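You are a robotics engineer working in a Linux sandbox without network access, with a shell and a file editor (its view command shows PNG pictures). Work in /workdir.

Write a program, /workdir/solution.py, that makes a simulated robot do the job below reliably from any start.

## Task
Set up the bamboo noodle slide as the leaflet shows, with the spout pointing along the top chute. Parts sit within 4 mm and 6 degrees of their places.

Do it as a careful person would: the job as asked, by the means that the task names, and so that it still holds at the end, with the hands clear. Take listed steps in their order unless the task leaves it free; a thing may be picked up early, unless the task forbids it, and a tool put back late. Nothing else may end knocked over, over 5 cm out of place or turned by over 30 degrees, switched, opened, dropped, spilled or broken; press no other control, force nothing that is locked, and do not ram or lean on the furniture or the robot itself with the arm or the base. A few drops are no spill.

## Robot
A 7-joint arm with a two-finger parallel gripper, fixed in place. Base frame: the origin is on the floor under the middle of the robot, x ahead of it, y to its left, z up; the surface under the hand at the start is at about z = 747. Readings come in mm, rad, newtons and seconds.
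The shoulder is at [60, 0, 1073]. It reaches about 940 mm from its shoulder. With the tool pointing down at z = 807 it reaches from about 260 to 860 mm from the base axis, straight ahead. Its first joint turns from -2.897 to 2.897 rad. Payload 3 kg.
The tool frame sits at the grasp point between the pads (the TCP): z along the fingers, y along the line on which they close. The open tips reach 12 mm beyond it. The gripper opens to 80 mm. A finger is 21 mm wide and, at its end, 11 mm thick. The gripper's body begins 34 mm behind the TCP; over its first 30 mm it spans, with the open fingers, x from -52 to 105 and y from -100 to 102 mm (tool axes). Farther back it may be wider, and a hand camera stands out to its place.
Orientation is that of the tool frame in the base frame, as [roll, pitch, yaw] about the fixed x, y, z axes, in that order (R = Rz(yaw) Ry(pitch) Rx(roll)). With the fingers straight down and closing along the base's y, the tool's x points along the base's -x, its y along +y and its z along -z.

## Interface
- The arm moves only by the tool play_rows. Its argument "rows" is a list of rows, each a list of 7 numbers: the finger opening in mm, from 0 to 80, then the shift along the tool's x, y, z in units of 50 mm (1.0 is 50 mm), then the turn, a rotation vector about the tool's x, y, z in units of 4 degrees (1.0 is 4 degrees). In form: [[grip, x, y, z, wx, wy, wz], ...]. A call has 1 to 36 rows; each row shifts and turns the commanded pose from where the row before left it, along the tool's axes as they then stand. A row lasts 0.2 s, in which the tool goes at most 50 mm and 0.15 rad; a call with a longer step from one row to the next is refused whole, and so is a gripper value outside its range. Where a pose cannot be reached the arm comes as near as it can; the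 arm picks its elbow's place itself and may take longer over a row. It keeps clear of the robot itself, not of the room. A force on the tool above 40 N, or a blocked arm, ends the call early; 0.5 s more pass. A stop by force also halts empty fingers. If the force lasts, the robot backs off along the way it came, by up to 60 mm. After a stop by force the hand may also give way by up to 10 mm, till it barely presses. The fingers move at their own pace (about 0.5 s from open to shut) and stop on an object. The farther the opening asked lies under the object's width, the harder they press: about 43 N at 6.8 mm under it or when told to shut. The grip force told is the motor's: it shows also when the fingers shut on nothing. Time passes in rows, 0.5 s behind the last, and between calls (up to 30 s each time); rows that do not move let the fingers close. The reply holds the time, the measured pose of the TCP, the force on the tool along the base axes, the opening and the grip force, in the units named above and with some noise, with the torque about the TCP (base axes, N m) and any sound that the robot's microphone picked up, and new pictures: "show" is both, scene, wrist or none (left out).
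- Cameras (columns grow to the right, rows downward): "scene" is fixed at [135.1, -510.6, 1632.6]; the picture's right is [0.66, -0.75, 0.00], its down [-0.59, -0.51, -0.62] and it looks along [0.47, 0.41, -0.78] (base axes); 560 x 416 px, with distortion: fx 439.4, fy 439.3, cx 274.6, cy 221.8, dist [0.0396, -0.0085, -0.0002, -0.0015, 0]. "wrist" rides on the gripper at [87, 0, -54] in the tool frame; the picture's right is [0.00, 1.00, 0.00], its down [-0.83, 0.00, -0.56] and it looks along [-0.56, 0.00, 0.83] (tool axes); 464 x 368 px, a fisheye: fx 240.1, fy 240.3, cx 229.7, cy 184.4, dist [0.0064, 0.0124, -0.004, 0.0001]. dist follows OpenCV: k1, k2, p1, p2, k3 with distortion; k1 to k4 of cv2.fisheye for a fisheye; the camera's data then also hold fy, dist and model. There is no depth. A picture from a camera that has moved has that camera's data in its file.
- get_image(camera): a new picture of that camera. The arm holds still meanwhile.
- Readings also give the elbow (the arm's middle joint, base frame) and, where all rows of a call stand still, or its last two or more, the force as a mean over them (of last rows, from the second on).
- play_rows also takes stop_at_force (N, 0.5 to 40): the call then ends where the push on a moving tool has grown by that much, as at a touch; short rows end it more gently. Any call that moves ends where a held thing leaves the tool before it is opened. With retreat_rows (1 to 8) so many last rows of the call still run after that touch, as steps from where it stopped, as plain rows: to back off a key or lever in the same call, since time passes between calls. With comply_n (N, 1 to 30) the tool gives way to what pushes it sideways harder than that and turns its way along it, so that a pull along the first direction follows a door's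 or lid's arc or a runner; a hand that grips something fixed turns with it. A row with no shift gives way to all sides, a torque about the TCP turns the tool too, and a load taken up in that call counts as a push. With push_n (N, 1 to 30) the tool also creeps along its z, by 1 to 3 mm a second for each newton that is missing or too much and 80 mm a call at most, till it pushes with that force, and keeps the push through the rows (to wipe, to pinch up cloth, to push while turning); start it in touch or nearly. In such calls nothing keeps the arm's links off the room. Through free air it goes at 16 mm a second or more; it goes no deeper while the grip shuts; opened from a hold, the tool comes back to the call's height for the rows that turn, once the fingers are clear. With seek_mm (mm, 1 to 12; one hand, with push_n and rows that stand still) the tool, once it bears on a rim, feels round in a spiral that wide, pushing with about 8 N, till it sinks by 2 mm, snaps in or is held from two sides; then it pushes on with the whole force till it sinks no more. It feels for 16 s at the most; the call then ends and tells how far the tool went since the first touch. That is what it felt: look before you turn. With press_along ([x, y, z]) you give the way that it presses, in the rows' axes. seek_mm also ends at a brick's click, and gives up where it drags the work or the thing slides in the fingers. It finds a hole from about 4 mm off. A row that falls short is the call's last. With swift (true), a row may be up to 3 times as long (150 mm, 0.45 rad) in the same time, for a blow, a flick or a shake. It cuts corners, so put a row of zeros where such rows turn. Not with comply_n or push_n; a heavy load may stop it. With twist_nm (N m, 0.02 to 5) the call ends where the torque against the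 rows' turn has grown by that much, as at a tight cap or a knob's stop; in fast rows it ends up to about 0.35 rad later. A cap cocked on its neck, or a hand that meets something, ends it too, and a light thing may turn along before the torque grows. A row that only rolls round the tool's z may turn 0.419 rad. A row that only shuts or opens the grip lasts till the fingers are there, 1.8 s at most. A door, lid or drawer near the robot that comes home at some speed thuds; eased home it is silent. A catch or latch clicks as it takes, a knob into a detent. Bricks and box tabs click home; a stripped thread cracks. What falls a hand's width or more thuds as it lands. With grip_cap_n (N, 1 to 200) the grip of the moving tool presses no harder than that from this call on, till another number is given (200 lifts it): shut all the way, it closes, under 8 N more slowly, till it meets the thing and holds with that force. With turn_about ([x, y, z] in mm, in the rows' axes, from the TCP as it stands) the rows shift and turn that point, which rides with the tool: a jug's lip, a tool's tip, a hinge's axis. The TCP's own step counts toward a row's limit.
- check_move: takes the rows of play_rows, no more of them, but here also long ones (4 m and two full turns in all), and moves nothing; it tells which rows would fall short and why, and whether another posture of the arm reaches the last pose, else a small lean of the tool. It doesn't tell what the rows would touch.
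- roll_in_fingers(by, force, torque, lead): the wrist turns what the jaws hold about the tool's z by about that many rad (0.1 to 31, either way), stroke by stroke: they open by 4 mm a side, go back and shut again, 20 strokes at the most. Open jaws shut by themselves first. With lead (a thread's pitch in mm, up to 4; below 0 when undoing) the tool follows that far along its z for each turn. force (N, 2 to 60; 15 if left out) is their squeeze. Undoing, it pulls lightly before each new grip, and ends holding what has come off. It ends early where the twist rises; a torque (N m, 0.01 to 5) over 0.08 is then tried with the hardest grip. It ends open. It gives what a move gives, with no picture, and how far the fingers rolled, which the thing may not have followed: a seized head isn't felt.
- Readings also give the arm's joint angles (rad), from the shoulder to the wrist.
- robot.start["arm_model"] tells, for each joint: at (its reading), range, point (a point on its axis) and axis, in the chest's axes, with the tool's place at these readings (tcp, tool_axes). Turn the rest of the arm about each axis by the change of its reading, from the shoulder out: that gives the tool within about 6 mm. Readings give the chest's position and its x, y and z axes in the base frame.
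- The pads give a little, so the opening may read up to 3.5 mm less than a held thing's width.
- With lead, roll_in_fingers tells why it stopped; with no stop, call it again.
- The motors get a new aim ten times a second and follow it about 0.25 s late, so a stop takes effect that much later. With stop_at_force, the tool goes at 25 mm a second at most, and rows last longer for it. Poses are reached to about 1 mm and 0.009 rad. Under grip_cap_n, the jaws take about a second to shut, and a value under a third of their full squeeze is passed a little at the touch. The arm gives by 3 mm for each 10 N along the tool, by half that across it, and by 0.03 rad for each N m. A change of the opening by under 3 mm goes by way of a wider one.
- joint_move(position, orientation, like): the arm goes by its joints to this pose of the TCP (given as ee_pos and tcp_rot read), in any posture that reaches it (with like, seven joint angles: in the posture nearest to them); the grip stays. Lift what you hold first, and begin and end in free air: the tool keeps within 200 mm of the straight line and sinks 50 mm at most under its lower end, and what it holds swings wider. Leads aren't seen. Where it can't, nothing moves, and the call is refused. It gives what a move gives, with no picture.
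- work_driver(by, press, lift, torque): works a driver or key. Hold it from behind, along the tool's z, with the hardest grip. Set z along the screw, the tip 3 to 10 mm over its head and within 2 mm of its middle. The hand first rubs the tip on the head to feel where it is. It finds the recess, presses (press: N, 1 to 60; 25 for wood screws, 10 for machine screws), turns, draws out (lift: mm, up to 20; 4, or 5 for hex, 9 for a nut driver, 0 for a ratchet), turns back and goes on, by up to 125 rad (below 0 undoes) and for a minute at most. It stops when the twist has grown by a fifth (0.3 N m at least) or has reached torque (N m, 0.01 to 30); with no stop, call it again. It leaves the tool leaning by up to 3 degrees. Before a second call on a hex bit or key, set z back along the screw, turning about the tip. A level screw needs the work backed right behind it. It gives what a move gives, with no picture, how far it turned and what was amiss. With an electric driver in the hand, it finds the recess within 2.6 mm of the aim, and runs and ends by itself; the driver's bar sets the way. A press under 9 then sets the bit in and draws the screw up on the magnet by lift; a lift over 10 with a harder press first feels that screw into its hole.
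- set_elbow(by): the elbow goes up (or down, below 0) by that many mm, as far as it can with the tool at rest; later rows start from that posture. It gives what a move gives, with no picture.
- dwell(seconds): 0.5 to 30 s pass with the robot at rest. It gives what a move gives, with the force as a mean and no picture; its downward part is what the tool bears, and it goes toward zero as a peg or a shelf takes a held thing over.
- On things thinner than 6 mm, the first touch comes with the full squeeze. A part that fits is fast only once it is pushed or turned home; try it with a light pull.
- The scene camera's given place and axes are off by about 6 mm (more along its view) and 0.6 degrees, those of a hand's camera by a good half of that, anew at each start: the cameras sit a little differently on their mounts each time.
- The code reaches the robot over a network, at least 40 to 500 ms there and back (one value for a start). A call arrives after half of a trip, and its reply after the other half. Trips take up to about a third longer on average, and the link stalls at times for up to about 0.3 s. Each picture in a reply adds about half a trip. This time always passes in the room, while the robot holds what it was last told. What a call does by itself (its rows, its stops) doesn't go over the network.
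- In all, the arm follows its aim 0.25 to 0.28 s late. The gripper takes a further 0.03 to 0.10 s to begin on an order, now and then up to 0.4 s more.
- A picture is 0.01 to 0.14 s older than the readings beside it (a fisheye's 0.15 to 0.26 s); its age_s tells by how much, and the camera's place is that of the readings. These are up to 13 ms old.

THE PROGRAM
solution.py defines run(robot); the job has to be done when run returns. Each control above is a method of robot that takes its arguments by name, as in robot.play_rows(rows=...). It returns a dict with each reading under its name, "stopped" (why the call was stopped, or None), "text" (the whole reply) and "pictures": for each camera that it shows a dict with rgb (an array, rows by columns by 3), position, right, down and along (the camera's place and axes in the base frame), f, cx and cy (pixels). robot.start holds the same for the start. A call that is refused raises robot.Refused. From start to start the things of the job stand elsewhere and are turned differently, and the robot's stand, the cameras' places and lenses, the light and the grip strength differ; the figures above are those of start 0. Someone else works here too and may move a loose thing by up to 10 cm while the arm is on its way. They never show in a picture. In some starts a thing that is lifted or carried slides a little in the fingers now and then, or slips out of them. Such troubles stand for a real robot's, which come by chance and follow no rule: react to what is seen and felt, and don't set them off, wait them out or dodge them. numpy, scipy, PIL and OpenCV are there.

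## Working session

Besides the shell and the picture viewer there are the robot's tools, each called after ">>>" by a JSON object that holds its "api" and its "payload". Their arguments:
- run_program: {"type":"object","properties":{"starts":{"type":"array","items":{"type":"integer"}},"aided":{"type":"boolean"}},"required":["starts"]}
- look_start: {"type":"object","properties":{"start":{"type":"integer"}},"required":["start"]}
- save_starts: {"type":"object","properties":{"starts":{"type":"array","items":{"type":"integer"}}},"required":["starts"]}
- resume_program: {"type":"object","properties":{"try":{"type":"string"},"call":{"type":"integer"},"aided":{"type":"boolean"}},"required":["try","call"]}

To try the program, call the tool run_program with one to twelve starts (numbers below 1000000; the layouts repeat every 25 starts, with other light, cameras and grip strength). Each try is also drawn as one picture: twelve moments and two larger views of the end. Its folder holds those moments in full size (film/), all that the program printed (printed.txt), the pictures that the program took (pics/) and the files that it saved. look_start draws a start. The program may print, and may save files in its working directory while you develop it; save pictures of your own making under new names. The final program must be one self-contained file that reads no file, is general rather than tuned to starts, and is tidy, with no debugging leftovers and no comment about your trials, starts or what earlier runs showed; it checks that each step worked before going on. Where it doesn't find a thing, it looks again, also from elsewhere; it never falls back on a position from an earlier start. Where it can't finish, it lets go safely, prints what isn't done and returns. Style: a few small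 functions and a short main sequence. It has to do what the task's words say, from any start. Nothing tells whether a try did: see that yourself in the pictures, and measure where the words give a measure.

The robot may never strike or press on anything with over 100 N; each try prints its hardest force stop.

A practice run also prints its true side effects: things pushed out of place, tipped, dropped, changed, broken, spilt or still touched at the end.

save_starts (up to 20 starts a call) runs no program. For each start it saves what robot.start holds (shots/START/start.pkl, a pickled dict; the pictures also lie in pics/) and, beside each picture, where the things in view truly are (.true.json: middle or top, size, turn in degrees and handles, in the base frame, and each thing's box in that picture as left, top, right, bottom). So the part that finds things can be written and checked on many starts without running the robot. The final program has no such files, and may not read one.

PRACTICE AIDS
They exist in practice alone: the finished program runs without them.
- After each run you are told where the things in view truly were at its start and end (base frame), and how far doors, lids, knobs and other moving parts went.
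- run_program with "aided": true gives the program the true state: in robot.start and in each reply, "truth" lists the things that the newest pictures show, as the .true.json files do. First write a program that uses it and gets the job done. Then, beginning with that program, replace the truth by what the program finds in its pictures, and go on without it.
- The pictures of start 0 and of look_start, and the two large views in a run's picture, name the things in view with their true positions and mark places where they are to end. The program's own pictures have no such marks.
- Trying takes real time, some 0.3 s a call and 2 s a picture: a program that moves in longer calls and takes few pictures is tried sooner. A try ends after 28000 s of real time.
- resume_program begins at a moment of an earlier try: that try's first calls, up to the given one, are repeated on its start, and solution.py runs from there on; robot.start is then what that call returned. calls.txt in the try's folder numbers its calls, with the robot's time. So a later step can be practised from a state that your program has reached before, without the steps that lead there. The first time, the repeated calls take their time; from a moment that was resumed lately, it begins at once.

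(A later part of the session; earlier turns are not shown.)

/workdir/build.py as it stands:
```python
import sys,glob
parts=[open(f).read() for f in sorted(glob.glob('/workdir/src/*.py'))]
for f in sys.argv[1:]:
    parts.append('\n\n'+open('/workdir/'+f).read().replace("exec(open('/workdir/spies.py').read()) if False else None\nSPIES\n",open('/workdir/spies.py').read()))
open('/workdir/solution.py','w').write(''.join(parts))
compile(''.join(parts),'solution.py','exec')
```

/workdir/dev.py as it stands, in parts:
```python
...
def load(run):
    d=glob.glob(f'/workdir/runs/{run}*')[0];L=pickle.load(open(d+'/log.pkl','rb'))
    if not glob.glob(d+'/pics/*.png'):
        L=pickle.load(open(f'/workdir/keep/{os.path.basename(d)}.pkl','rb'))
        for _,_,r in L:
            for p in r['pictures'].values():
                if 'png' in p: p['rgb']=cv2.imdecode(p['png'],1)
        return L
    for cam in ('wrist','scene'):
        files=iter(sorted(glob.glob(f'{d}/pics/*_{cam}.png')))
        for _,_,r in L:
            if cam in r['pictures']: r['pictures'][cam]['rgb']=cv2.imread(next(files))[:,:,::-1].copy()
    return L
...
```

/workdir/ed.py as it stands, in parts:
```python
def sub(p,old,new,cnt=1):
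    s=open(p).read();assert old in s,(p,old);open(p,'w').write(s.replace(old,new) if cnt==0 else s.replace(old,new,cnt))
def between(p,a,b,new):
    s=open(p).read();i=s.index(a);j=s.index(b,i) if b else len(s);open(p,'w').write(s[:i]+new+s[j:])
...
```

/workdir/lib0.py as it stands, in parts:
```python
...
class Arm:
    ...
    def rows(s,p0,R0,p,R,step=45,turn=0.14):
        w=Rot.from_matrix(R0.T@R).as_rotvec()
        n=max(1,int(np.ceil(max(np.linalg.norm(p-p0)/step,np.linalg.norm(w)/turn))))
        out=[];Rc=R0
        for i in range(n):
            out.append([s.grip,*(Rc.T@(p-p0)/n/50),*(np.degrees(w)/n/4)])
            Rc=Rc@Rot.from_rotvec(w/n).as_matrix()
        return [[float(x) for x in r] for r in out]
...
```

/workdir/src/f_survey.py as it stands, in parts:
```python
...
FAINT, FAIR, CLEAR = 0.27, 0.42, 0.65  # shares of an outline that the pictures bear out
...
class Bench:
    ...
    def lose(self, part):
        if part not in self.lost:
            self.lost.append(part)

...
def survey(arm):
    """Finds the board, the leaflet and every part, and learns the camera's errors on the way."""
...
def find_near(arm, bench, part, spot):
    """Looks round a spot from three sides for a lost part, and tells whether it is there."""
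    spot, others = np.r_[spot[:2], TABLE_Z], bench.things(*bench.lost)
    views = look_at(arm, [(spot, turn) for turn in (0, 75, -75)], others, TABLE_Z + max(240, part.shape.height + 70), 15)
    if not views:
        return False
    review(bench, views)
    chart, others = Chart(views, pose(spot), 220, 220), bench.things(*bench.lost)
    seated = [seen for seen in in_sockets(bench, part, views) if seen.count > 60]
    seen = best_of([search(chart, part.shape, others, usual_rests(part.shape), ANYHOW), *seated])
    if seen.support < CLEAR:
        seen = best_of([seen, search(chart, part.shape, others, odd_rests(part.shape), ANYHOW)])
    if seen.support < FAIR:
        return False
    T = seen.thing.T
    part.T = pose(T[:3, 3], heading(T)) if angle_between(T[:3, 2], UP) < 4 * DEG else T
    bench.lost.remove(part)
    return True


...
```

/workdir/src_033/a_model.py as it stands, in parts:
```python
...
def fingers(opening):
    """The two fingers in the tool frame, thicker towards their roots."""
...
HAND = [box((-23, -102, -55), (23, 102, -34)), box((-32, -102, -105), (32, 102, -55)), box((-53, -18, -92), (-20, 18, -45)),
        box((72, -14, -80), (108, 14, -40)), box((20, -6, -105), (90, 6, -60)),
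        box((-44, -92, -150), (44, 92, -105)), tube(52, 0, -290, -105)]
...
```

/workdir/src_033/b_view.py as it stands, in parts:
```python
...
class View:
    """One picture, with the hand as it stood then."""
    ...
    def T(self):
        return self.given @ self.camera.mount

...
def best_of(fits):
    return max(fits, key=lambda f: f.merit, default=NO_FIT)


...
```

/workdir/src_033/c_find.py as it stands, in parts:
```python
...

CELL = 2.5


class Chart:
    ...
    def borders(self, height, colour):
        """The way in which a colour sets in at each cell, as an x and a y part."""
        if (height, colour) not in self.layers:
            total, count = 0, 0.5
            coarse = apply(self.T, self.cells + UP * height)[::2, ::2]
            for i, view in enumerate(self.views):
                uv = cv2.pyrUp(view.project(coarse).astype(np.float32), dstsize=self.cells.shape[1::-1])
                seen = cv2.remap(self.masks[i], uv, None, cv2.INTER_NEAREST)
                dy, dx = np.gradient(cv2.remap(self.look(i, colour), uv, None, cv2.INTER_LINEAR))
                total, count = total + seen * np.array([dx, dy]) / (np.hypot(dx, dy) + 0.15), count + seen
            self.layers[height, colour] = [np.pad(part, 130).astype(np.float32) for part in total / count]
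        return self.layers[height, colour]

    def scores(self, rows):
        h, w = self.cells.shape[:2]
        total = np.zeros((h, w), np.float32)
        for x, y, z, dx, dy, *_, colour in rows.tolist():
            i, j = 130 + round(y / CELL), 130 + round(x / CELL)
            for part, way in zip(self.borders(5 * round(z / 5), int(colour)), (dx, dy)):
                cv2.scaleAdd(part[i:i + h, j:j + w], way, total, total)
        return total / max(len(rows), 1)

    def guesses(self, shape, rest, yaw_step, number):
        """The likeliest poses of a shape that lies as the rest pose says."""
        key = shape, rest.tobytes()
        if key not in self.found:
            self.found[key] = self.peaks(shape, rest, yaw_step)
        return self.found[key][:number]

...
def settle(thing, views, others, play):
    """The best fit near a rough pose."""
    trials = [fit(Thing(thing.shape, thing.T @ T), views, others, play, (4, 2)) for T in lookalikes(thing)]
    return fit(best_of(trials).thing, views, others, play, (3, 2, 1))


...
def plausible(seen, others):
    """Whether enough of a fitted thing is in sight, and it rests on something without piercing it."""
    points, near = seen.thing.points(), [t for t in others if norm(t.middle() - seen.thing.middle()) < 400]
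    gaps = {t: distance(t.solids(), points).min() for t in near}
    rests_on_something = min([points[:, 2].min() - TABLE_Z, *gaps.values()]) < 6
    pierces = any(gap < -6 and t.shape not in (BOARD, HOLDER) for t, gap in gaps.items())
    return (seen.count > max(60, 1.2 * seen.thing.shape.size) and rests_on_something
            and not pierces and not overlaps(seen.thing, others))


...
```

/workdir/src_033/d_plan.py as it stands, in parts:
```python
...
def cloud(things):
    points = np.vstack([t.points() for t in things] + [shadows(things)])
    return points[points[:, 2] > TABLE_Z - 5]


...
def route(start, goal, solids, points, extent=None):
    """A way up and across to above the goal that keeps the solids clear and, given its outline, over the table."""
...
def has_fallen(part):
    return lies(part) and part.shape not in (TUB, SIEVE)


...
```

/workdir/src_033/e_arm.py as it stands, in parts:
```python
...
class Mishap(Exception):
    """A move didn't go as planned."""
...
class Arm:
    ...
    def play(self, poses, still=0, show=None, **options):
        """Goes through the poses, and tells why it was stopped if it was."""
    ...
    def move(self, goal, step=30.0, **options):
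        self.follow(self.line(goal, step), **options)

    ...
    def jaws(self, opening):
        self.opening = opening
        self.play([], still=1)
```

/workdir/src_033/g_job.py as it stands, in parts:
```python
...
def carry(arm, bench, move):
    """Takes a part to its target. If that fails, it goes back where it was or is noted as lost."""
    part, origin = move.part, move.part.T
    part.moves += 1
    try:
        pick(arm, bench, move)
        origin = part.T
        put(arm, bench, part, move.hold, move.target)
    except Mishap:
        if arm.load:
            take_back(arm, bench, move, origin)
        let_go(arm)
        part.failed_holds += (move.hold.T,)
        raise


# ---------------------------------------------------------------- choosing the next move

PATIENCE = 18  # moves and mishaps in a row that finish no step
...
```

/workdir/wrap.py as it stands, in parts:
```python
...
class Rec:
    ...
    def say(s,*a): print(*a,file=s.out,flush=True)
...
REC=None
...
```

View /workdir/v/a.png

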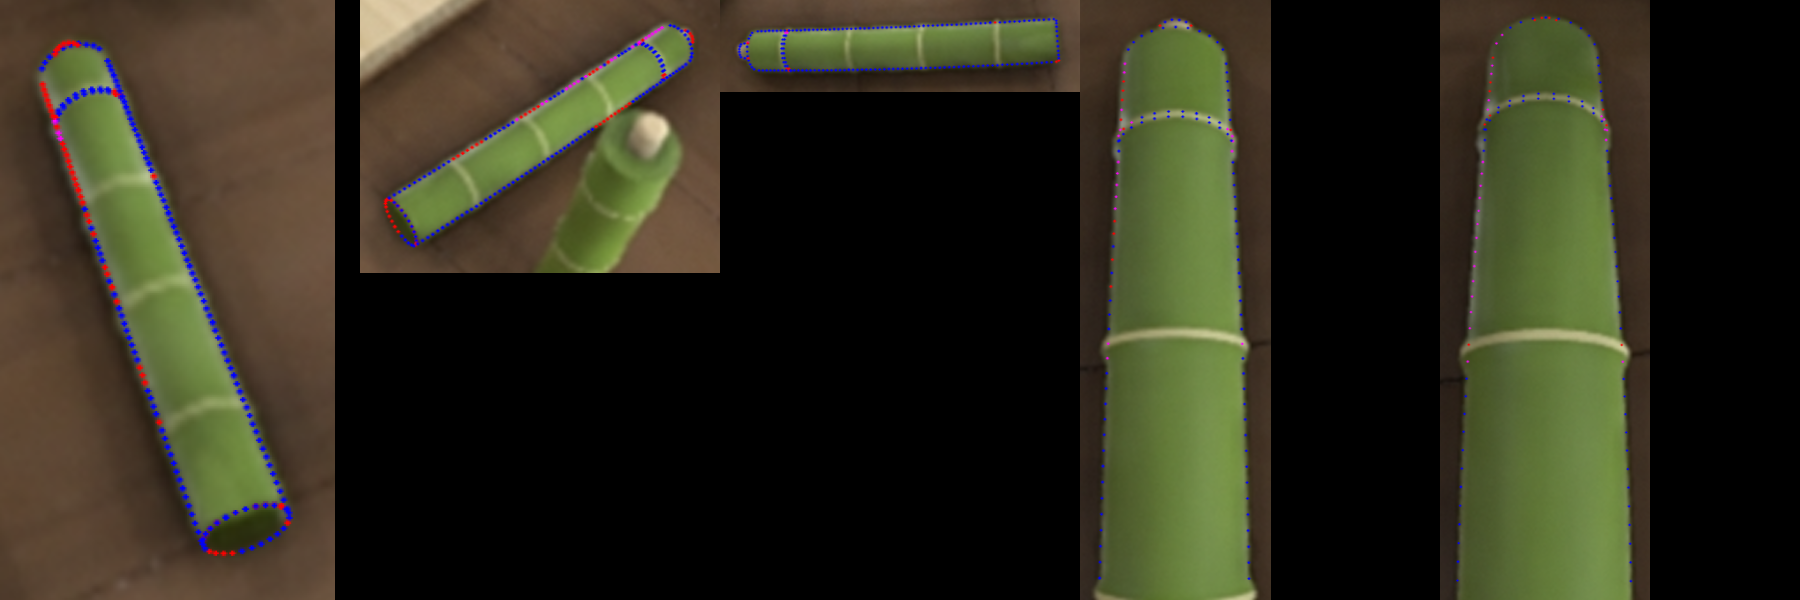

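```bash
cd /workdir; cat > t64.py <<'E'
# replay the survey's first round and show what is found, with memory
from dev import *
import dev,resource
class R:
    def __init__(s,L): s.start=L[0][2]
_search=dev.search
def search2(chart,shape,*a,**k):
    f=_search(chart,shape,*a,**k);OUT.append(f"{shape.name.split()[0]} {f.support:.2f}/{f.count}");CH[0]=chart;return f
dev.search=search2;CH=[0]
_pl=dev.plausible
def pl2(seen,others):
    r=_pl(seen,others)
    if not r and seen.support>0.5: OUT.append(f"(rejected {seen.thing.shape.name} {seen.support:.2f}/{seen.count})")
    return r
dev.plausible=pl2
for run in sys.argv[1:]:
    L=load(run);OUT=[];pics=iter([r for _,_,r in L[1:60] if 'wrist' in r['pictures']])
    arm=Arm(R(L));dev.look_at=lambda arm,spots,*a,**k:[View(next(pics),'wrist',arm.camera) for s in spots]
    t=time.time()
    try: b=survey(arm)
    except Exception as e: print('FAIL',repr(e))
    print(run,round(time.time()-t),'s',len(CH[0].layers),'layers',resource.getrusage(0).ru_maxrss//1024,'MB',' | '.join(OUT),flush=True)
E
export OMP_NUM_THREADS=1; python t64.py 033_start216 > o1.txt & python t64.py 033_start217 033_start221 > o2.txt; wait; cat o1.txt o2.txt
```

```text
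FAIL Defeat('not found: leaflet')
033_start216 62 s 55 layers 529 MB (rejected leaflet 0.91/285) | (rejected leaflet 0.62/258) | (rejected leaflet 0.60/245) | (rejected leaflet 0.54/278) | leaflet 0.00/0 | tallest 0.69/520 | tall 0.67/583 | tall 0.73/406 | short 0.82/333 | short 0.65/469 | tub 1.02/595 | sieve 0.92/849 | spout 0.81/664 | dipping 0.81/358 | dipping 0.81/350 | long 1.01/834 | long 0.99/809 | short 0.97/629 | shortest 0.64/411 | shortest 0.62/405 | (rejected leaflet 0.84/301) | (rejected leaflet 0.52/313) | leaflet 0.00/0 | tallest 0.69/520 | tall 0.75/571 | tall 0.74/406 | short 0.82/320 | short 0.59/496 | tub 1.01/624 | sieve 0.91/850 | spout 0.84/662 | dipping 0.86/419 | dipping 0.81/412 | long 1.01/945 | long 1.01/942 | short 1.00/637 | shortest 0.64/406 | shortest 0.63/383
033_start217 68 s 55 layers 595 MB (rejected leaflet 0.83/297) | (rejected leaflet 0.63/282) | (rejected leaflet 0.54/251) | leaflet 0.00/0 | tallest 0.72/707 | tall 0.71/609 | tall 0.65/598 | short 0.65/473 | short 0.71/354 | tub 1.00/624 | sieve 0.79/836 | spout 0.73/624 | dipping 0.74/351 | dipping 0.66/421 | long 1.02/880 | long 0.92/902 | short 0.92/635 | shortest 0.74/424 | shortest 0.67/350 | leaflet 0.73/384 | tallest 0.73/703 | tall 0.73/604 | tall 0.71/589 | short 0.69/495 | short 0.68/392 | tub 0.99/624 | sieve 0.78/835 | spout 0.76/628 | dipping 0.72/459 | dipping 0.75/413 | long 1.02/949 | long 0.97/919 | short 0.96/652 | shortest 0.73/421 | shortest 0.68/391
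033_start221 68 s 55 layers 649 MB (rejected leaflet 0.74/315) | (rejected leaflet 0.52/309) | (rejected leaflet 0.50/307) | leaflet 0.00/0 | tallest 0.67/707 | tall 0.68/603 | tall 0.65/597 | short 0.68/496 | short 0.60/507 | tub 0.96/624 | sieve 0.87/830 | spout 0.78/521 | dipping 0.79/490 | dipping 0.67/324 | long 0.95/869 | long 0.93/747 | short 0.95/626 | shortest 0.69/406 | shortest 0.64/422 | (rejected leaflet 0.61/338) | leaflet 0.40/374 | tallest 0.70/700 | tall 0.72/600 | tall 0.64/598 | short 0.68/488 | short 0.67/493 | tub 0.96/624 | sieve 0.87/830 | spout 0.81/601 | dipping 0.79/483 | dipping 0.73/445 | long 1.02/877 | long 0.91/964 | short 1.00/633 | shortest 0.70/378 | shortest 0.60/424
```

```bash
cd /workdir; python - <<'E'
from ed import *
sub(C,"CELL = 2.5\n","CELL, CELLS_ROUND = 2.5, 130\n")
sub(C,"[np.pad(part, 130).astype(np.float32) for part in total / count]","(total / count).astype(np.float32)")
between(C,"    def scores(self, rows):","    def guesses(","""    def scores(self, rows):
        \"\"\"For each cell, how well an outline that stands there suits the borders.\"\"\"
        (h, w), pad = self.cells.shape[:2], CELLS_ROUND
        total = np.zeros((h + 2 * pad, w + 2 * pad), np.float32)
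        for x, y, z, dx, dy, *_, colour in rows.tolist():
            window = total[pad - round(y / CELL):, pad - round(x / CELL):][:h, :w]
            for part, way in zip(self.borders(5 * round(z / 5), int(colour)), (dx, dy)):
                cv2.scaleAdd(part, way, window, window)
        return total[pad:-pad, pad:-pad] / max(len(rows), 1)

""")
sub(C,"seen.count > max(60, 1.2 * seen.thing.shape.size)","seen.count > np.clip(1.2 * seen.thing.shape.size, 60, 170)")
sub(G,"""    if seen.support < CLEAR:
        seen = best_of([seen, settle(part, [view]""","""    if seen.support < CLEAR and not has_fallen(part):
        seen = best_of([seen, settle(part, [view]""")
sub(G,"""        part.failed_holds += (move.hold.T,)
        raise
""","""        part.failed_holds += (move.hold.T,)
        raise
    finally:
        if has_fallen(part):
            bench.lose(part)  # only a look from several sides tells where its ends are
""")
E
cat ed.py; sed -n 50,66p src/c_find.py; export OMP_NUM_THREADS=1; python t64.py 033_start216 > o1.txt & python t64.py 033_start217 033_start221 > o2.txt; wait; cat o1.txt o2.txt
```

```text
def sub(p,old,new,cnt=1):
    s=open(p).read();assert old in s,(p,old);open(p,'w').write(s.replace(old,new) if cnt==0 else s.replace(old,new,cnt))
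def between(p,a,b,new):
    s=open(p).read();i=s.index(a);j=s.index(b,i) if b else len(s);open(p,'w').write(s[:i]+new+s[j:])
A,B,C,D,E,F,G=('/workdir/src/'+n+'.py' for n in ('a_model','b_view','c_find','d_plan','e_arm','f_survey','g_job'))
        total = np.zeros((h + 2 * pad, w + 2 * pad), np.float32)
        for x, y, z, dx, dy, *_, colour in rows.tolist():
            window = total[pad - round(y / CELL):, pad - round(x / CELL):][:h, :w]
            for part, way in zip(self.borders(5 * round(z / 5), int(colour)), (dx, dy)):
                cv2.scaleAdd(part, way, window, window)
        return total[pad:-pad, pad:-pad] / max(len(rows), 1)

    def guesses(self, shape, rest, yaw_step, number):
        """The likeliest poses of a shape that lies as the rest pose says."""
        key = shape, rest.tobytes()
        if key not in self.found:
            self.found[key] = self.peaks(shape, rest, yaw_step)
        return self.found[key][:number]

    def peaks(self, shape, rest, yaw_step):
        eye, thing = np.array([1.0, 0, 3000]), Thing(shape, rest)
        rows = rows_of(thing, eye)
033_start216 31 s 55 layers 251 MB leaflet 0.90/285 | tallest 0.69/520 | tall 0.67/583 | tall 0.73/406 | short 0.82/333 | short 0.65/469 | tub 1.02/595 | sieve 0.92/849 | spout 0.81/664 | dipping 0.81/358 | dipping 0.81/350 | long 1.01/834 | long 0.99/809 | short 0.97/629 | shortest 0.64/411 | shortest 0.62/405
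033_start217 33 s 55 layers 317 MB leaflet 0.82/297 | tallest 0.72/707 | tall 0.71/609 | tall 0.65/598 | short 0.65/473 | short 0.71/354 | tub 1.00/624 | sieve 0.79/836 | spout 0.73/624 | dipping 0.74/351 | dipping 0.66/421 | long 1.02/880 | long 0.92/902 | short 0.92/635 | shortest 0.74/424 | shortest 0.67/350
033_start221 28 s 55 layers 405 MB leaflet 0.74/315 | tallest 0.67/707 | tall 0.68/603 | tall 0.65/597 | short 0.68/496 | short 0.60/507 | tub 0.96/624 | sieve 0.87/830 | spout 0.78/521 | dipping 0.79/490 | dipping 0.67/324 | long 0.95/869 | long 0.93/747 | short 0.95/626 | shortest 0.69/406 | shortest 0.64/422
```

```bash
cd /workdir; cat > x3.py <<'E'
# dev: drop things on purpose in transit
import random
_cross=Arm.cross;DROPS=[0];RNG=random.Random(int(time.time()*1000)+id(DROPS))
def _cross2(s,goal,things,extent=None):
    if s.load and norm((goal-s.T)[:2,3])>60 and DROPS[0]<4 and RNG.random()<DROP_P.get(s.load.shape.name.split()[-1],0):
        DROPS[0]+=1
        solids = HAND + fingers(max(s.width, s.opening)) + s.load.solids()
        way = route(s.aim, goal, solids, cloud(things),extent);k=RNG.randint(1,len(way))
        s.play(way[:k]);REC.say('DROP',s.load.shape.name,k,'of',len(way),'foot height',round((s.T@s.load.T)[2,3]-747))
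        s.jaws(min(80,s.width+8));s.play([],still=2);s.jaws(0);raise Mishap('dropped on purpose')
    return _cross(s,goal,things,extent)
Arm.cross=_cross2
DROP_P=dict(tub=.25,sieve=.25,cup=.15,post=.1,chute=.5)
E
python build.py wrap.py x3.py; cp -r src src_034
```

```text
(no output)
```

>>> {"api": "run_program", "payload": {"starts": [100,101,102,103,104,105,106,107,108,109], "aided": true}}

```text
start 100: the program ran to its end; ended at 1065 s after 381 calls; force stops 0; side effects: none; picture: runs/034_start100/film.png
truly, at the start (base frame, mm): socket board middle [591.0, 0.0, 760.0], turned -90.0 degrees; shortest bamboo post middle [861.0, 4.0, 782.0], turned -39.0 degrees; shortest bamboo post middle [777.0, -233.0, 782.0], turned -169.0 degrees; short bamboo post middle [759.0, 0.0, 809.0], turned -90.0 degrees; short bamboo post middle [760.0, -168.0, 809.0], turned -90.0 degrees; tall bamboo post middle [758.0, 168.0, 832.0], turned -90.0 degrees; tall bamboo post middle [759.0, -56.0, 832.0], turned -90.0 degrees; tallest bamboo post middle [759.0, 56.0, 857.0], turned -90.0 degrees; long bamboo chute middle [581.0, 265.0, 777.0], turned 2.0 degrees; short bamboo chute middle [608.0, 343.0, 776.0], turned -180.0 degrees; long bamboo chute middle [660.0, 414.0, 777.0], turned 179.0 degrees; bamboo dipping cup middle [768.0, -383.0, 774.0], turned -85.0 degrees; bamboo dipping cup middle [620.0, -420.0, 774.0], turned 9.0 degrees; bamboo spout cup middle [498.0, -430.0, 786.0], turned -83.0 degrees; small cedar tub middle [521.0, -293.0, 772.0], turned -114.0 degrees; woven noodle sieve middle [678.0, -278.0, 768.0], turned -93.0 degrees
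truly, at the end (base frame, mm): socket board middle [591.0, 0.0, 760.0], turned -90.0 degrees; shortest bamboo post middle [521.0, -100.0, 790.0], turned 131.0 degrees; shortest bamboo post middle [522.0, 20.0, 790.0], turned -79.0 degrees; short bamboo post middle [656.0, -145.0, 813.0], turned -171.0 degrees; short bamboo post middle [576.0, -145.0, 813.0], turned -71.0 degrees; tall bamboo post middle [666.0, 60.0, 836.0], turned -79.0 degrees; tall bamboo post middle [666.0, -60.0, 836.0], turned -99.0 degrees; tallest bamboo post middle [666.0, 170.0, 861.0], turned -71.0 degrees; long bamboo chute middle [666.0, -1.0, 935.0], turned -90.0 degrees; short bamboo chute middle [616.0, -145.0, 888.0], turned -180.0 degrees; long bamboo chute middle [521.0, -39.0, 843.0], turned 90.0 degrees; bamboo dipping cup middle [595.0, 19.0, 782.0], turned 14.0 degrees; bamboo dipping cup middle [593.0, -60.0, 782.0], turned 21.0 degrees; bamboo spout cup middle [666.0, 151.0, 994.0], turned -90.0 degrees; small cedar tub middle [538.0, 125.0, 780.0], turned -65.0 degrees; woven noodle sieve middle [538.0, 125.0, 798.0], turned -52.0 degrees
Trying again: dropped on purpose
Trying again: dropped on purpose
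Trying again: dropped on purpose
Trying again: dropped on purpose
Trying again: the short chute doesn't stand as planned
Trying again: the short chute doesn't stand as planned
The slide is set up.
cpu 435

start 101: the program ran to its end; ended at 1006 s after 385 calls; force stops 0; side effects: none; picture: runs/034_start101/film.png
truly, at the start (base frame, mm): socket board middle [384.0, 407.0, 760.0], turned -47.0 degrees; shortest bamboo post middle [547.0, 712.0, 782.0], turned 79.0 degrees; shortest bamboo post middle [536.0, 616.0, 782.0], turned -128.0 degrees; short bamboo post middle [516.0, 535.0, 809.0], turned -42.0 degrees; short bamboo post middle [640.0, 421.0, 809.0], turned -42.0 degrees; tall bamboo post middle [392.0, 648.0, 832.0], turned -42.0 degrees; tall bamboo post middle [557.0, 497.0, 832.0], turned -42.0 degrees; tallest bamboo post middle [475.0, 572.0, 857.0], turned -42.0 degrees; long bamboo chute middle [239.0, 623.0, 777.0], turned 43.0 degrees; short bamboo chute middle [182.0, 668.0, 776.0], turned -136.0 degrees; long bamboo chute middle [143.0, 734.0, 777.0], turned 43.0 degrees; bamboo dipping cup middle [629.0, 16.0, 774.0], turned -43.0 degrees; bamboo dipping cup middle [823.0, 149.0, 774.0], turned 23.0 degrees; bamboo spout cup middle [716.0, 64.0, 786.0], turned -12.0 degrees; small cedar tub middle [593.0, 199.0, 772.0], turned -40.0 degrees; woven noodle sieve middle [710.0, 297.0, 768.0], turned -117.0 degrees
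truly, at the end (base frame, mm): socket board middle [384.0, 407.0, 760.0], turned -47.0 degrees; short bamboo post middle [530.0, 346.0, 813.0], turned 168.0 degrees; short bamboo post middle [472.0, 290.0, 813.0], turned -22.0 degrees; tall bamboo post middle [479.0, 414.0, 836.0], turned -61.0 degrees; tall bamboo post middle [397.0, 502.0, 836.0], turned -42.0 degrees; tallest bamboo post middle [322.0, 583.0, 861.0], turned -36.0 degrees; long bamboo chute middle [439.0, 458.0, 935.0], turned -47.0 degrees; short bamboo chute middle [501.0, 317.0, 888.0], turned -137.0 degrees; long bamboo chute middle [360.0, 331.0, 843.0], turned 133.0 degrees; bamboo dipping cup middle [427.0, 364.0, 782.0], turned 27.0 degrees; bamboo dipping cup middle [372.0, 423.0, 782.0], turned 51.0 degrees; bamboo spout cup middle [335.0, 568.0, 994.0], turned -47.0 degrees; small cedar tub middle [257.0, 461.0, 780.0], turned 2.0 degrees; woven noodle sieve middle [257.0, 461.0, 798.0], turned -43.0 degrees; post holder middle [516.0, 534.0, 757.0], turned -42.0 degrees
Trying again: dropped on purpose
Trying again: dropped on purpose
Trying again: dropped on purpose
Trying again: dropped on purpose
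Trying again: no room to set the long chute down
The slide is set up.
cpu 129

start 102: the program ran to its end; ended at 1023 s after 359 calls; force stops 0; side effects: slide chute1 was dropped, not set down; slide chute2 was dropped, not set down; picture: runs/034_start102/film.png
truly, at the start (base frame, mm): socket board middle [371.0, 442.0, 760.0], turned -45.0 degrees; shortest bamboo post middle [581.0, 569.0, 782.0], turned 149.0 degrees; shortest bamboo post middle [526.0, 687.0, 782.0], turned -28.0 degrees; short bamboo post middle [496.0, 567.0, 809.0], turned -45.0 degrees; short bamboo post middle [615.0, 448.0, 809.0], turned -45.0 degrees; tall bamboo post middle [378.0, 686.0, 832.0], turned -45.0 degrees; tall bamboo post middle [536.0, 527.0, 832.0], turned -45.0 degrees; tallest bamboo post middle [457.0, 607.0, 857.0], turned -45.0 degrees; long bamboo chute middle [261.0, 706.0, 777.0], turned -134.0 degrees; short bamboo chute middle [66.0, 682.0, 776.0], turned 39.0 degrees; long bamboo chute middle [28.0, 799.0, 777.0], turned 51.0 degrees; bamboo dipping cup middle [823.0, 265.0, 774.0], turned 2.0 degrees; bamboo dipping cup middle [769.0, 138.0, 774.0], turned -169.0 degrees; bamboo spout cup middle [726.0, 372.0, 786.0], turned -49.0 degrees; small cedar tub middle [552.0, 178.0, 772.0], turned 159.0 degrees; woven noodle sieve middle [638.0, 304.0, 768.0], turned -35.0 degrees
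truly, at the end (base frame, mm): socket board middle [371.0, 442.0, 760.0], turned -45.0 degrees; shortest bamboo post middle [392.0, 321.0, 790.0], turned 82.0 degrees; short bamboo post middle [520.0, 391.0, 814.0], turned -78.0 degrees; short bamboo post middle [462.0, 325.0, 814.0], turned -45.0 degrees; tall bamboo post middle [467.0, 452.0, 836.0], turned -56.0 degrees; tall bamboo post middle [381.0, 537.0, 836.0], turned -41.0 degrees; tallest bamboo post middle [304.0, 615.0, 861.0], turned -35.0 degrees; long bamboo chute middle [262.0, 703.0, 777.0], turned -136.0 degrees; short bamboo chute middle [441.0, 379.0, 827.0], turned 157.0 degrees; long bamboo chute middle [349.0, 365.0, 843.0], turned 135.0 degrees; bamboo dipping cup middle [359.0, 457.0, 782.0], turned 92.0 degrees; bamboo dipping cup middle [417.0, 402.0, 783.0], turned -114.0 degrees; bamboo spout cup middle [726.0, 372.0, 786.0], turned -49.0 degrees; small cedar tub middle [243.0, 490.0, 780.0], turned -154.0 degrees; woven noodle sieve middle [243.0, 490.0, 798.0], turned 6.0 degrees; post holder middle [496.0, 567.0, 757.0], turned -45.0 degrees
Trying again: the dipping cup isn't where it was
Trying again: dropped on purpose
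Trying again: stopped in row 4: the held thing left the tool; the commanded pose is now the measured one
Trying again: stopped in row 12: the held thing left the tool; the commanded pose is now the measured one
Trying again: dropped on purpose
Trying again: dropped on purpose
Trying again: stopped in row 9: the force on the tool changed by as much as was asked; the commanded pose now lies on the row's line, as far along as the tool got
Trying again: stopped in row 9: the force on the tool changed by as much as was asked; the commanded pose now lies on the row's line, as far along as the tool got
Trying again: dropped on purpose
Stopped: no way to move the short chute. Not set up: short chute, long chute, spout cup.
cpu 651

start 103: the program ran to its end; ended at 805 s after 320 calls; force stops 0; side effects: none; picture: runs/034_start103/film.png
truly, at the start (base frame, mm): socket board middle [559.0, 165.0, 760.0], turned -88.0 degrees; shortest bamboo post middle [748.0, 382.0, 782.0], turned -16.0 degrees; shortest bamboo post middle [776.0, -124.0, 782.0], turned -43.0 degrees; short bamboo post middle [742.0, 136.0, 809.0], turned -94.0 degrees; short bamboo post middle [729.0, -32.0, 809.0], turned -94.0 degrees; tall bamboo post middle [755.0, 303.0, 832.0], turned -94.0 degrees; tall bamboo post middle [738.0, 80.0, 832.0], turned -94.0 degrees; tallest bamboo post middle [747.0, 192.0, 857.0], turned -94.0 degrees; long bamboo chute middle [563.0, 435.0, 777.0], turned -2.0 degrees; short bamboo chute middle [631.0, 657.0, 776.0], turned -27.0 degrees; long bamboo chute middle [650.0, 548.0, 777.0], turned 179.0 degrees; bamboo dipping cup middle [533.0, -283.0, 774.0], turned -152.0 degrees; bamboo dipping cup middle [455.0, -267.0, 774.0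], turned 83.0 degrees; bamboo spout cup middle [699.0, -367.0, 786.0], turned -95.0 degrees; small cedar tub middle [486.0, -138.0, 772.0], turned -60.0 degrees; woven noodle sieve middle [671.0, -164.0, 768.0], turned -100.0 degrees
truly, at the end (base frame, mm): socket board middle [559.0, 165.0, 760.0], turned -88.0 degrees; short bamboo post middle [630.0, 23.0, 813.0], turned 136.0 degrees; short bamboo post middle [550.0, 19.0, 813.0], turned -125.0 degrees; tall bamboo post middle [632.0, 228.0, 836.0], turned -94.0 degrees; tall bamboo post middle [636.0, 108.0, 836.0], turned -84.0 degrees; tallest bamboo post middle [628.0, 338.0, 861.0], turned -73.0 degrees; long bamboo chute middle [634.0, 168.0, 935.0], turned -88.0 degrees; short bamboo chute middle [589.0, 21.0, 888.0], turned -178.0 degrees; long bamboo chute middle [491.0, 123.0, 843.0], turned 92.0 degrees; bamboo dipping cup middle [561.0, 185.0, 782.0], turned -141.0 degrees; bamboo dipping cup middle [565.0, 104.0, 782.0], turned 154.0 degrees; bamboo spout cup middle [628.0, 319.0, 994.0], turned -87.0 degrees; small cedar tub middle [500.0, 288.0, 780.0], turned -13.0 degrees; woven noodle sieve middle [500.0, 288.0, 798.0], turned -52.0 degrees; post holder middle [742.0, 136.0, 757.0], turned -94.0 degrees
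Trying again: dropped on purpose
Trying again: dropped on purpose
The slide is set up.
cpu 111

start 104: the program ran to its end; ended at 969 s after 368 calls; force stops 0; side effects: none; picture: runs/034_start104/film.png
truly, at the start (base frame, mm): socket board middle [270.0, 405.0, 760.0], turned -45.0 degrees; shortest bamboo post middle [447.0, 596.0, 782.0], turned 40.0 degrees; shortest bamboo post middle [624.0, 331.0, 782.0], turned -133.0 degrees; short bamboo post middle [390.0, 532.0, 809.0], turned -45.0 degrees; short bamboo post middle [509.0, 413.0, 809.0], turned -45.0 degrees; tall bamboo post middle [272.0, 651.0, 832.0], turned -45.0 degrees; tall bamboo post middle [430.0, 492.0, 832.0], turned -45.0 degrees; tallest bamboo post middle [351.0, 571.0, 857.0], turned -45.0 degrees; long bamboo chute middle [87.0, 617.0, 777.0], turned 38.0 degrees; short bamboo chute middle [312.0, 810.0, 776.0], turned 125.0 degrees; long bamboo chute middle [0.0, 690.0, 777.0], turned -128.0 degrees; bamboo dipping cup middle [722.0, 205.0, 774.0], turned 46.0 degrees; bamboo dipping cup middle [627.0, 119.0, 774.0], turned 3.0 degrees; bamboo spout cup middle [558.0, 23.0, 786.0], turned -130.0 degrees; small cedar tub middle [429.0, 125.0, 772.0], turned -56.0 degrees; woven noodle sieve middle [571.0, 257.0, 768.0], turned -46.0 degrees
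truly, at the end (base frame, mm): socket board middle [270.0, 405.0, 760.0], turned -45.0 degrees; shortest bamboo post middle [292.0, 285.0, 790.0], turned 29.0 degrees; shortest bamboo post middle [207.0, 369.0, 790.0], turned -73.0 degrees; short bamboo post middle [419.0, 348.0, 813.0], turned -84.0 degrees; short bamboo post middle [362.0, 291.0, 813.0], turned 143.0 degrees; tall bamboo post middle [366.0, 415.0, 836.0], turned -65.0 degrees; tall bamboo post middle [281.0, 500.0, 836.0], turned -59.0 degrees; tallest bamboo post middle [203.0, 577.0, 861.0], turned -166.0 degrees; long bamboo chute middle [324.0, 458.0, 935.0], turned -45.0 degrees; short bamboo chute middle [390.0, 320.0, 888.0], turned -135.0 degrees; long bamboo chute middle [250.0, 328.0, 843.0], turned 135.0 degrees; bamboo dipping cup middle [259.0, 420.0, 782.0], turned 31.0 degrees; bamboo dipping cup middle [316.0, 364.0, 782.0], turned 98.0 degrees; bamboo spout cup middle [216.0, 564.0, 994.0], turned -44.0 degrees; small cedar tub middle [144.0, 454.0, 780.0], turned 3.0 degrees; woven noodle sieve middle [144.0, 454.0, 798.0], turned 3.0 degrees
Trying again: dropped on purpose
Trying again: stopped in row 11: the held thing left the tool; the commanded pose is now the measured one
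Trying again: stopped in row 8: the held thing left the tool; the commanded pose is now the measured one
Trying again: dropped on purpose
Trying again: dropped on purpose
Trying again: dropped on purpose
The slide is set up.
cpu 164

start 105: the program ran to its end; ended at 1147 s after 414 calls; force stops 0; side effects: none; picture: runs/034_start105/film.png
truly, at the start (base frame, mm): socket board middle [251.0, 416.0, 760.0], turned -42.0 degrees; shortest bamboo post middle [347.0, 726.0, 782.0], turned -105.0 degrees; shortest bamboo post middle [717.0, 212.0, 782.0], turned 65.0 degrees; short bamboo post middle [413.0, 547.0, 809.0], turned -44.0 degrees; short bamboo post middle [533.0, 430.0, 809.0], turned -44.0 degrees; tall bamboo post middle [293.0, 665.0, 832.0], turned -44.0 degrees; tall bamboo post middle [453.0, 508.0, 832.0], turned -44.0 degrees; tallest bamboo post middle [373.0, 586.0, 857.0], turned -44.0 degrees; long bamboo chute middle [98.0, 610.0, 777.0], turned 45.0 degrees; short bamboo chute middle [-6.0, 655.0, 776.0], turned -129.0 degrees; long bamboo chute middle [-68.0, 757.0, 777.0], turned -138.0 degrees; bamboo dipping cup middle [620.0, 158.0, 774.0], turned 117.0 degrees; bamboo dipping cup middle [670.0, 336.0, 774.0], turned 43.0 degrees; bamboo spout cup middle [584.0, 49.0, 786.0], turned -6.0 degrees; small cedar tub middle [428.0, 144.0, 772.0], turned -67.0 degrees; woven noodle sieve middle [552.0, 280.0, 768.0], turned -36.0 degrees
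truly, at the end (base frame, mm): socket board middle [251.0, 416.0, 760.0], turned -42.0 degrees; short bamboo post middle [402.0, 366.0, 813.0], turned -85.0 degrees; short bamboo post middle [348.0, 307.0, 813.0], turned -5.0 degrees; tall bamboo post middle [346.0, 431.0, 836.0], turned -54.0 degrees; tall bamboo post middle [257.0, 512.0, 836.0], turned -29.0 degrees; tallest bamboo post middle [176.0, 586.0, 861.0], turned -25.0 degrees; long bamboo chute middle [232.0, 337.0, 843.0], turned 138.0 degrees; short bamboo chute middle [376.0, 337.0, 888.0], turned -132.0 degrees; long bamboo chute middle [302.0, 472.0, 935.0], turned -43.0 degrees; bamboo dipping cup middle [298.0, 377.0, 782.0], turned -166.0 degrees; bamboo dipping cup middle [238.0, 431.0, 782.0], turned 43.0 degrees; bamboo spout cup middle [190.0, 573.0, 994.0], turned -42.0 degrees; small cedar tub middle [122.0, 460.0, 780.0], turned -8.0 degrees; woven noodle sieve middle [121.0, 458.0, 798.0], turned 13.0 degrees; post holder middle [413.0, 547.0, 757.0], turned -44.0 degrees
Trying again: dropped on purpose
Trying again: dropped on purpose
Trying again: dropped on purpose
Trying again: dropped on purpose
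Trying again: stopped in row 4: the held thing left the tool; the commanded pose is now the measured one
The slide is set up.
cpu 364

start 106: the program ran to its end; ended at 481 s after 167 calls; force stops 0; side effects: none; picture: runs/034_start106/film.png
truly, at the start (base frame, mm): socket board middle [378.0, 367.0, 760.0], turned -45.0 degrees; shortest bamboo post middle [308.0, 632.0, 782.0], turned 164.0 degrees; shortest bamboo post middle [581.0, 573.0, 782.0], turned -92.0 degrees; short bamboo post middle [496.0, 496.0, 809.0], turned -45.0 degrees; short bamboo post middle [615.0, 378.0, 809.0], turned -45.0 degrees; tall bamboo post middle [378.0, 615.0, 832.0], turned -45.0 degrees; tall bamboo post middle [536.0, 457.0, 832.0], turned -45.0 degrees; tallest bamboo post middle [457.0, 536.0, 857.0], turned -45.0 degrees; long bamboo chute middle [85.0, 815.0, 777.0], turned 51.0 degrees; short bamboo chute middle [123.0, 558.0, 776.0], turned -162.0 degrees; long bamboo chute middle [71.0, 680.0, 777.0], turned -133.0 degrees; bamboo dipping cup middle [637.0, 65.0, 774.0], turned 120.0 degrees; bamboo dipping cup middle [727.0, 295.0, 774.0], turned -147.0 degrees; bamboo spout cup middle [777.0, 183.0, 786.0], turned -42.0 degrees; small cedar tub middle [508.0, 109.0, 772.0], turned -47.0 degrees; woven noodle sieve middle [649.0, 229.0, 768.0], turned -44.0 degrees
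truly, at the end (base frame, mm): socket board middle [378.0, 367.0, 760.0], turned -45.0 degrees; shortest bamboo post middle [314.0, 332.0, 790.0], turned 33.0 degrees; shortest bamboo post middle [398.0, 247.0, 790.0], turned -162.0 degrees; short bamboo post middle [496.0, 496.0, 809.0], turned -45.0 degrees; short bamboo post middle [354.0, 790.0, 760.0], turned -54.0 degrees; tall bamboo post middle [378.0, 615.0, 832.0], turned -45.0 degrees; tall bamboo post middle [536.0, 457.0, 832.0], turned -45.0 degrees; tallest bamboo post middle [596.0, 80.0, 853.0], turned -90.0 degrees; long bamboo chute middle [85.0, 815.0, 777.0], turned 51.0 degrees; short bamboo chute middle [123.0, 558.0, 776.0], turned -162.0 degrees; long bamboo chute middle [71.0, 680.0, 777.0], turned -133.0 degrees; bamboo dipping cup middle [366.0, 383.0, 782.0], turned 141.0 degrees; bamboo dipping cup middle [422.0, 325.0, 782.0], turned 164.0 degrees; bamboo spout cup middle [777.0, 183.0, 786.0], turned -42.0 degrees; small cedar tub middle [252.0, 418.0, 780.0], turned 2.0 degrees; woven noodle sieve middle [252.0, 417.0, 798.0], turned -4.0 degrees
Trying again: dropped on purpose
Trying again: dropped on purpose
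Stopped: no way to move the short post. Not set up: short post, short post, tall post, tall post, tallest post, long chute, short chute, long chute, spout cup.
cpu 142

start 107: the program ran to its end; ended at 1194 s after 433 calls; force stops 0; side effects: none; picture: runs/034_start107/film.png
truly, at the start (base frame, mm): socket board middle [370.0, 456.0, 760.0], turned -47.0 degrees; shortest bamboo post middle [580.0, 671.0, 782.0], turned 98.0 degrees; shortest bamboo post middle [483.0, 678.0, 782.0], turned 105.0 degrees; short bamboo post middle [496.0, 567.0, 809.0], turned -45.0 degrees; short bamboo post middle [615.0, 448.0, 809.0], turned -45.0 degrees; tall bamboo post middle [378.0, 686.0, 832.0], turned -45.0 degrees; tall bamboo post middle [536.0, 527.0, 832.0], turned -45.0 degrees; tallest bamboo post middle [457.0, 607.0, 857.0], turned -45.0 degrees; long bamboo chute middle [200.0, 646.0, 777.0], turned 48.0 degrees; short bamboo chute middle [141.0, 700.0, 776.0], turned -137.0 degrees; long bamboo chute middle [39.0, 797.0, 777.0], turned -168.0 degrees; bamboo dipping cup middle [662.0, 136.0, 774.0], turned 139.0 degrees; bamboo dipping cup middle [741.0, 118.0, 774.0], turned -134.0 degrees; bamboo spout cup middle [803.0, 200.0, 786.0], turned -47.0 degrees; small cedar tub middle [519.0, 173.0, 772.0], turned 73.0 degrees; woven noodle sieve middle [638.0, 282.0, 768.0], turned 17.0 degrees
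truly, at the end (base frame, mm): socket board middle [370.0, 456.0, 760.0], turned -47.0 degrees; shortest bamboo post middle [386.0, 336.0, 790.0], turned -52.0 degrees; shortest bamboo post middle [305.0, 423.0, 790.0], turned 95.0 degrees; short bamboo post middle [516.0, 395.0, 813.0], turned -85.0 degrees; short bamboo post middle [458.0, 340.0, 813.0], turned -8.0 degrees; tall bamboo post middle [384.0, 552.0, 836.0], turned -64.0 degrees; tall bamboo post middle [465.0, 464.0, 836.0], turned -44.0 degrees; tallest bamboo post middle [309.0, 632.0, 861.0], turned -69.0 degrees; long bamboo chute middle [425.0, 507.0, 935.0], turned -47.0 degrees; short bamboo chute middle [487.0, 367.0, 888.0], turned -137.0 degrees; long bamboo chute middle [346.0, 380.0, 843.0], turned 133.0 degrees; bamboo dipping cup middle [413.0, 413.0, 782.0], turned -160.0 degrees; bamboo dipping cup middle [359.0, 472.0, 782.0], turned -115.0 degrees; bamboo spout cup middle [322.0, 618.0, 994.0], turned -47.0 degrees; small cedar tub middle [245.0, 511.0, 780.0], turned 124.0 degrees; woven noodle sieve middle [246.0, 509.0, 798.0], turned 56.0 degrees
Trying again: the dipping cup isn't where it was
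Trying again: dropped on purpose
Trying again: the short post isn't where it was
Trying again: dropped on purpose
Trying again: dropped on purpose
Trying again: dropped on purpose
The slide is set up.
cpu 253

start 108: the program ran to its end; ended at 1109 s after 377 calls; force stops 0; side effects: slide chute2 was dropped, not set down; slide chute0 was dropped, not set down; picture: runs/034_start108/film.png
truly, at the start (base frame, mm): socket board middle [364.0, 444.0, 760.0], turned -47.0 degrees; shortest bamboo post middle [498.0, 705.0, 782.0], turned 165.0 degrees; shortest bamboo post middle [559.0, 627.0, 782.0], turned 164.0 degrees; short bamboo post middle [474.0, 579.0, 809.0], turned -45.0 degrees; short bamboo post middle [592.0, 460.0, 809.0], turned -45.0 degrees; tall bamboo post middle [356.0, 699.0, 832.0], turned -45.0 degrees; tall bamboo post middle [513.0, 540.0, 832.0], turned -45.0 degrees; tallest bamboo post middle [434.0, 619.0, 857.0], turned -45.0 degrees; long bamboo chute middle [192.0, 635.0, 777.0], turned 46.0 degrees; short bamboo chute middle [73.0, 700.0, 776.0], turned 37.0 degrees; long bamboo chute middle [31.0, 843.0, 777.0], turned -149.0 degrees; bamboo dipping cup middle [585.0, 108.0, 774.0], turned -56.0 degrees; bamboo dipping cup middle [773.0, 105.0, 774.0], turned -44.0 degrees; bamboo spout cup middle [791.0, 224.0, 786.0], turned -33.0 degrees; small cedar tub middle [516.0, 197.0, 772.0], turned 128.0 degrees; woven noodle sieve middle [645.0, 288.0, 768.0], turned -123.0 degrees
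truly, at the end (base frame, mm): socket board middle [364.0, 444.0, 760.0], turned -47.0 degrees; shortest bamboo post middle [299.0, 411.0, 790.0], turned 25.0 degrees; shortest bamboo post middle [380.0, 323.0, 790.0], turned -15.0 degrees; short bamboo post middle [510.0, 381.0, 813.0], turned 174.0 degrees; short bamboo post middle [451.0, 327.0, 813.0], turned -6.0 degrees; tall bamboo post middle [379.0, 539.0, 836.0], turned -45.0 degrees; tall bamboo post middle [460.0, 451.0, 836.0], turned -46.0 degrees; tallest bamboo post middle [304.0, 620.0, 861.0], turned -27.0 degrees; long bamboo chute middle [695.0, 204.0, 777.0], turned 16.0 degrees; short bamboo chute middle [239.0, 710.0, 770.0], turned -132.0 degrees; long bamboo chute middle [339.0, 367.0, 843.0], turned 133.0 degrees; bamboo dipping cup middle [407.0, 401.0, 782.0], turned 4.0 degrees; bamboo dipping cup middle [353.0, 460.0, 782.0], turned -55.0 degrees; bamboo spout cup middle [70.0, 628.0, 786.0], turned 172.0 degrees; small cedar tub middle [240.0, 498.0, 780.0], turned 179.0 degrees; woven noodle sieve middle [239.0, 497.0, 798.0], turned -83.0 degrees
Trying again: dropped on purpose
Trying again: dropped on purpose
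Trying again: dropped on purpose
Trying again: dropped on purpose
Trying again: stopped in row 8: the held thing left the tool; the commanded pose is now the measured one
Stopped: no way to move the short chute. Not set up: short chute, long chute, spout cup.
cpu 501

start 109: the program ran to its end; ended at 1005 s after 350 calls; force stops 0; side effects: none; picture: runs/034_start109/film.png
truly, at the start (base frame, mm): socket board middle [436.0, 441.0, 760.0], turned -42.0 degrees; shortest bamboo post middle [386.0, 798.0, 782.0], turned 90.0 degrees; shortest bamboo post middle [604.0, 635.0, 782.0], turned -17.0 degrees; short bamboo post middle [567.0, 567.0, 809.0], turned -45.0 degrees; short bamboo post middle [686.0, 448.0, 809.0], turned -45.0 degrees; tall bamboo post middle [448.0, 686.0, 832.0], turned -45.0 degrees; tall bamboo post middle [607.0, 528.0, 832.0], turned -45.0 degrees; tallest bamboo post middle [528.0, 607.0, 857.0], turned -45.0 degrees; long bamboo chute middle [274.0, 645.0, 777.0], turned 45.0 degrees; short bamboo chute middle [230.0, 701.0, 776.0], turned -131.0 degrees; long bamboo chute middle [178.0, 812.0, 777.0], turned 48.0 degrees; bamboo dipping cup middle [725.0, 24.0, 774.0], turned -94.0 degrees; bamboo dipping cup middle [824.0, 84.0, 774.0], turned -165.0 degrees; bamboo spout cup middle [806.0, 242.0, 786.0], turned 30.0 degrees; small cedar tub middle [625.0, 173.0, 772.0], turned 102.0 degrees; woven noodle sieve middle [711.0, 301.0, 768.0], turned -45.0 degrees
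truly, at the end (base frame, mm): socket board middle [436.0, 441.0, 760.0], turned -42.0 degrees; short bamboo post middle [587.0, 392.0, 813.0], turned 54.0 degrees; short bamboo post middle [534.0, 332.0, 813.0], turned -19.0 degrees; tall bamboo post middle [531.0, 456.0, 836.0], turned -53.0 degrees; tall bamboo post middle [442.0, 537.0, 836.0], turned -22.0 degrees; tallest bamboo post middle [361.0, 611.0, 861.0], turned 75.0 degrees; long bamboo chute middle [487.0, 497.0, 935.0], turned -43.0 degrees; short bamboo chute middle [561.0, 362.0, 888.0], turned -132.0 degrees; long bamboo chute middle [419.0, 363.0, 843.0], turned 138.0 degrees; bamboo dipping cup middle [482.0, 403.0, 782.0], turned -74.0 degrees; bamboo dipping cup middle [424.0, 456.0, 782.0], turned -144.0 degrees; bamboo spout cup middle [374.0, 598.0, 994.0], turned -42.0 degrees; small cedar tub middle [308.0, 484.0, 780.0], turned 155.0 degrees; woven noodle sieve middle [307.0, 484.0, 798.0], turned -12.0 degrees; post holder middle [567.0, 567.0, 757.0], turned -45.0 degrees
Trying again: dropped on purpose
Trying again: stopped in row 8: the held thing left the tool; the commanded pose is now the measured one
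The slide is set up.
cpu 242
```

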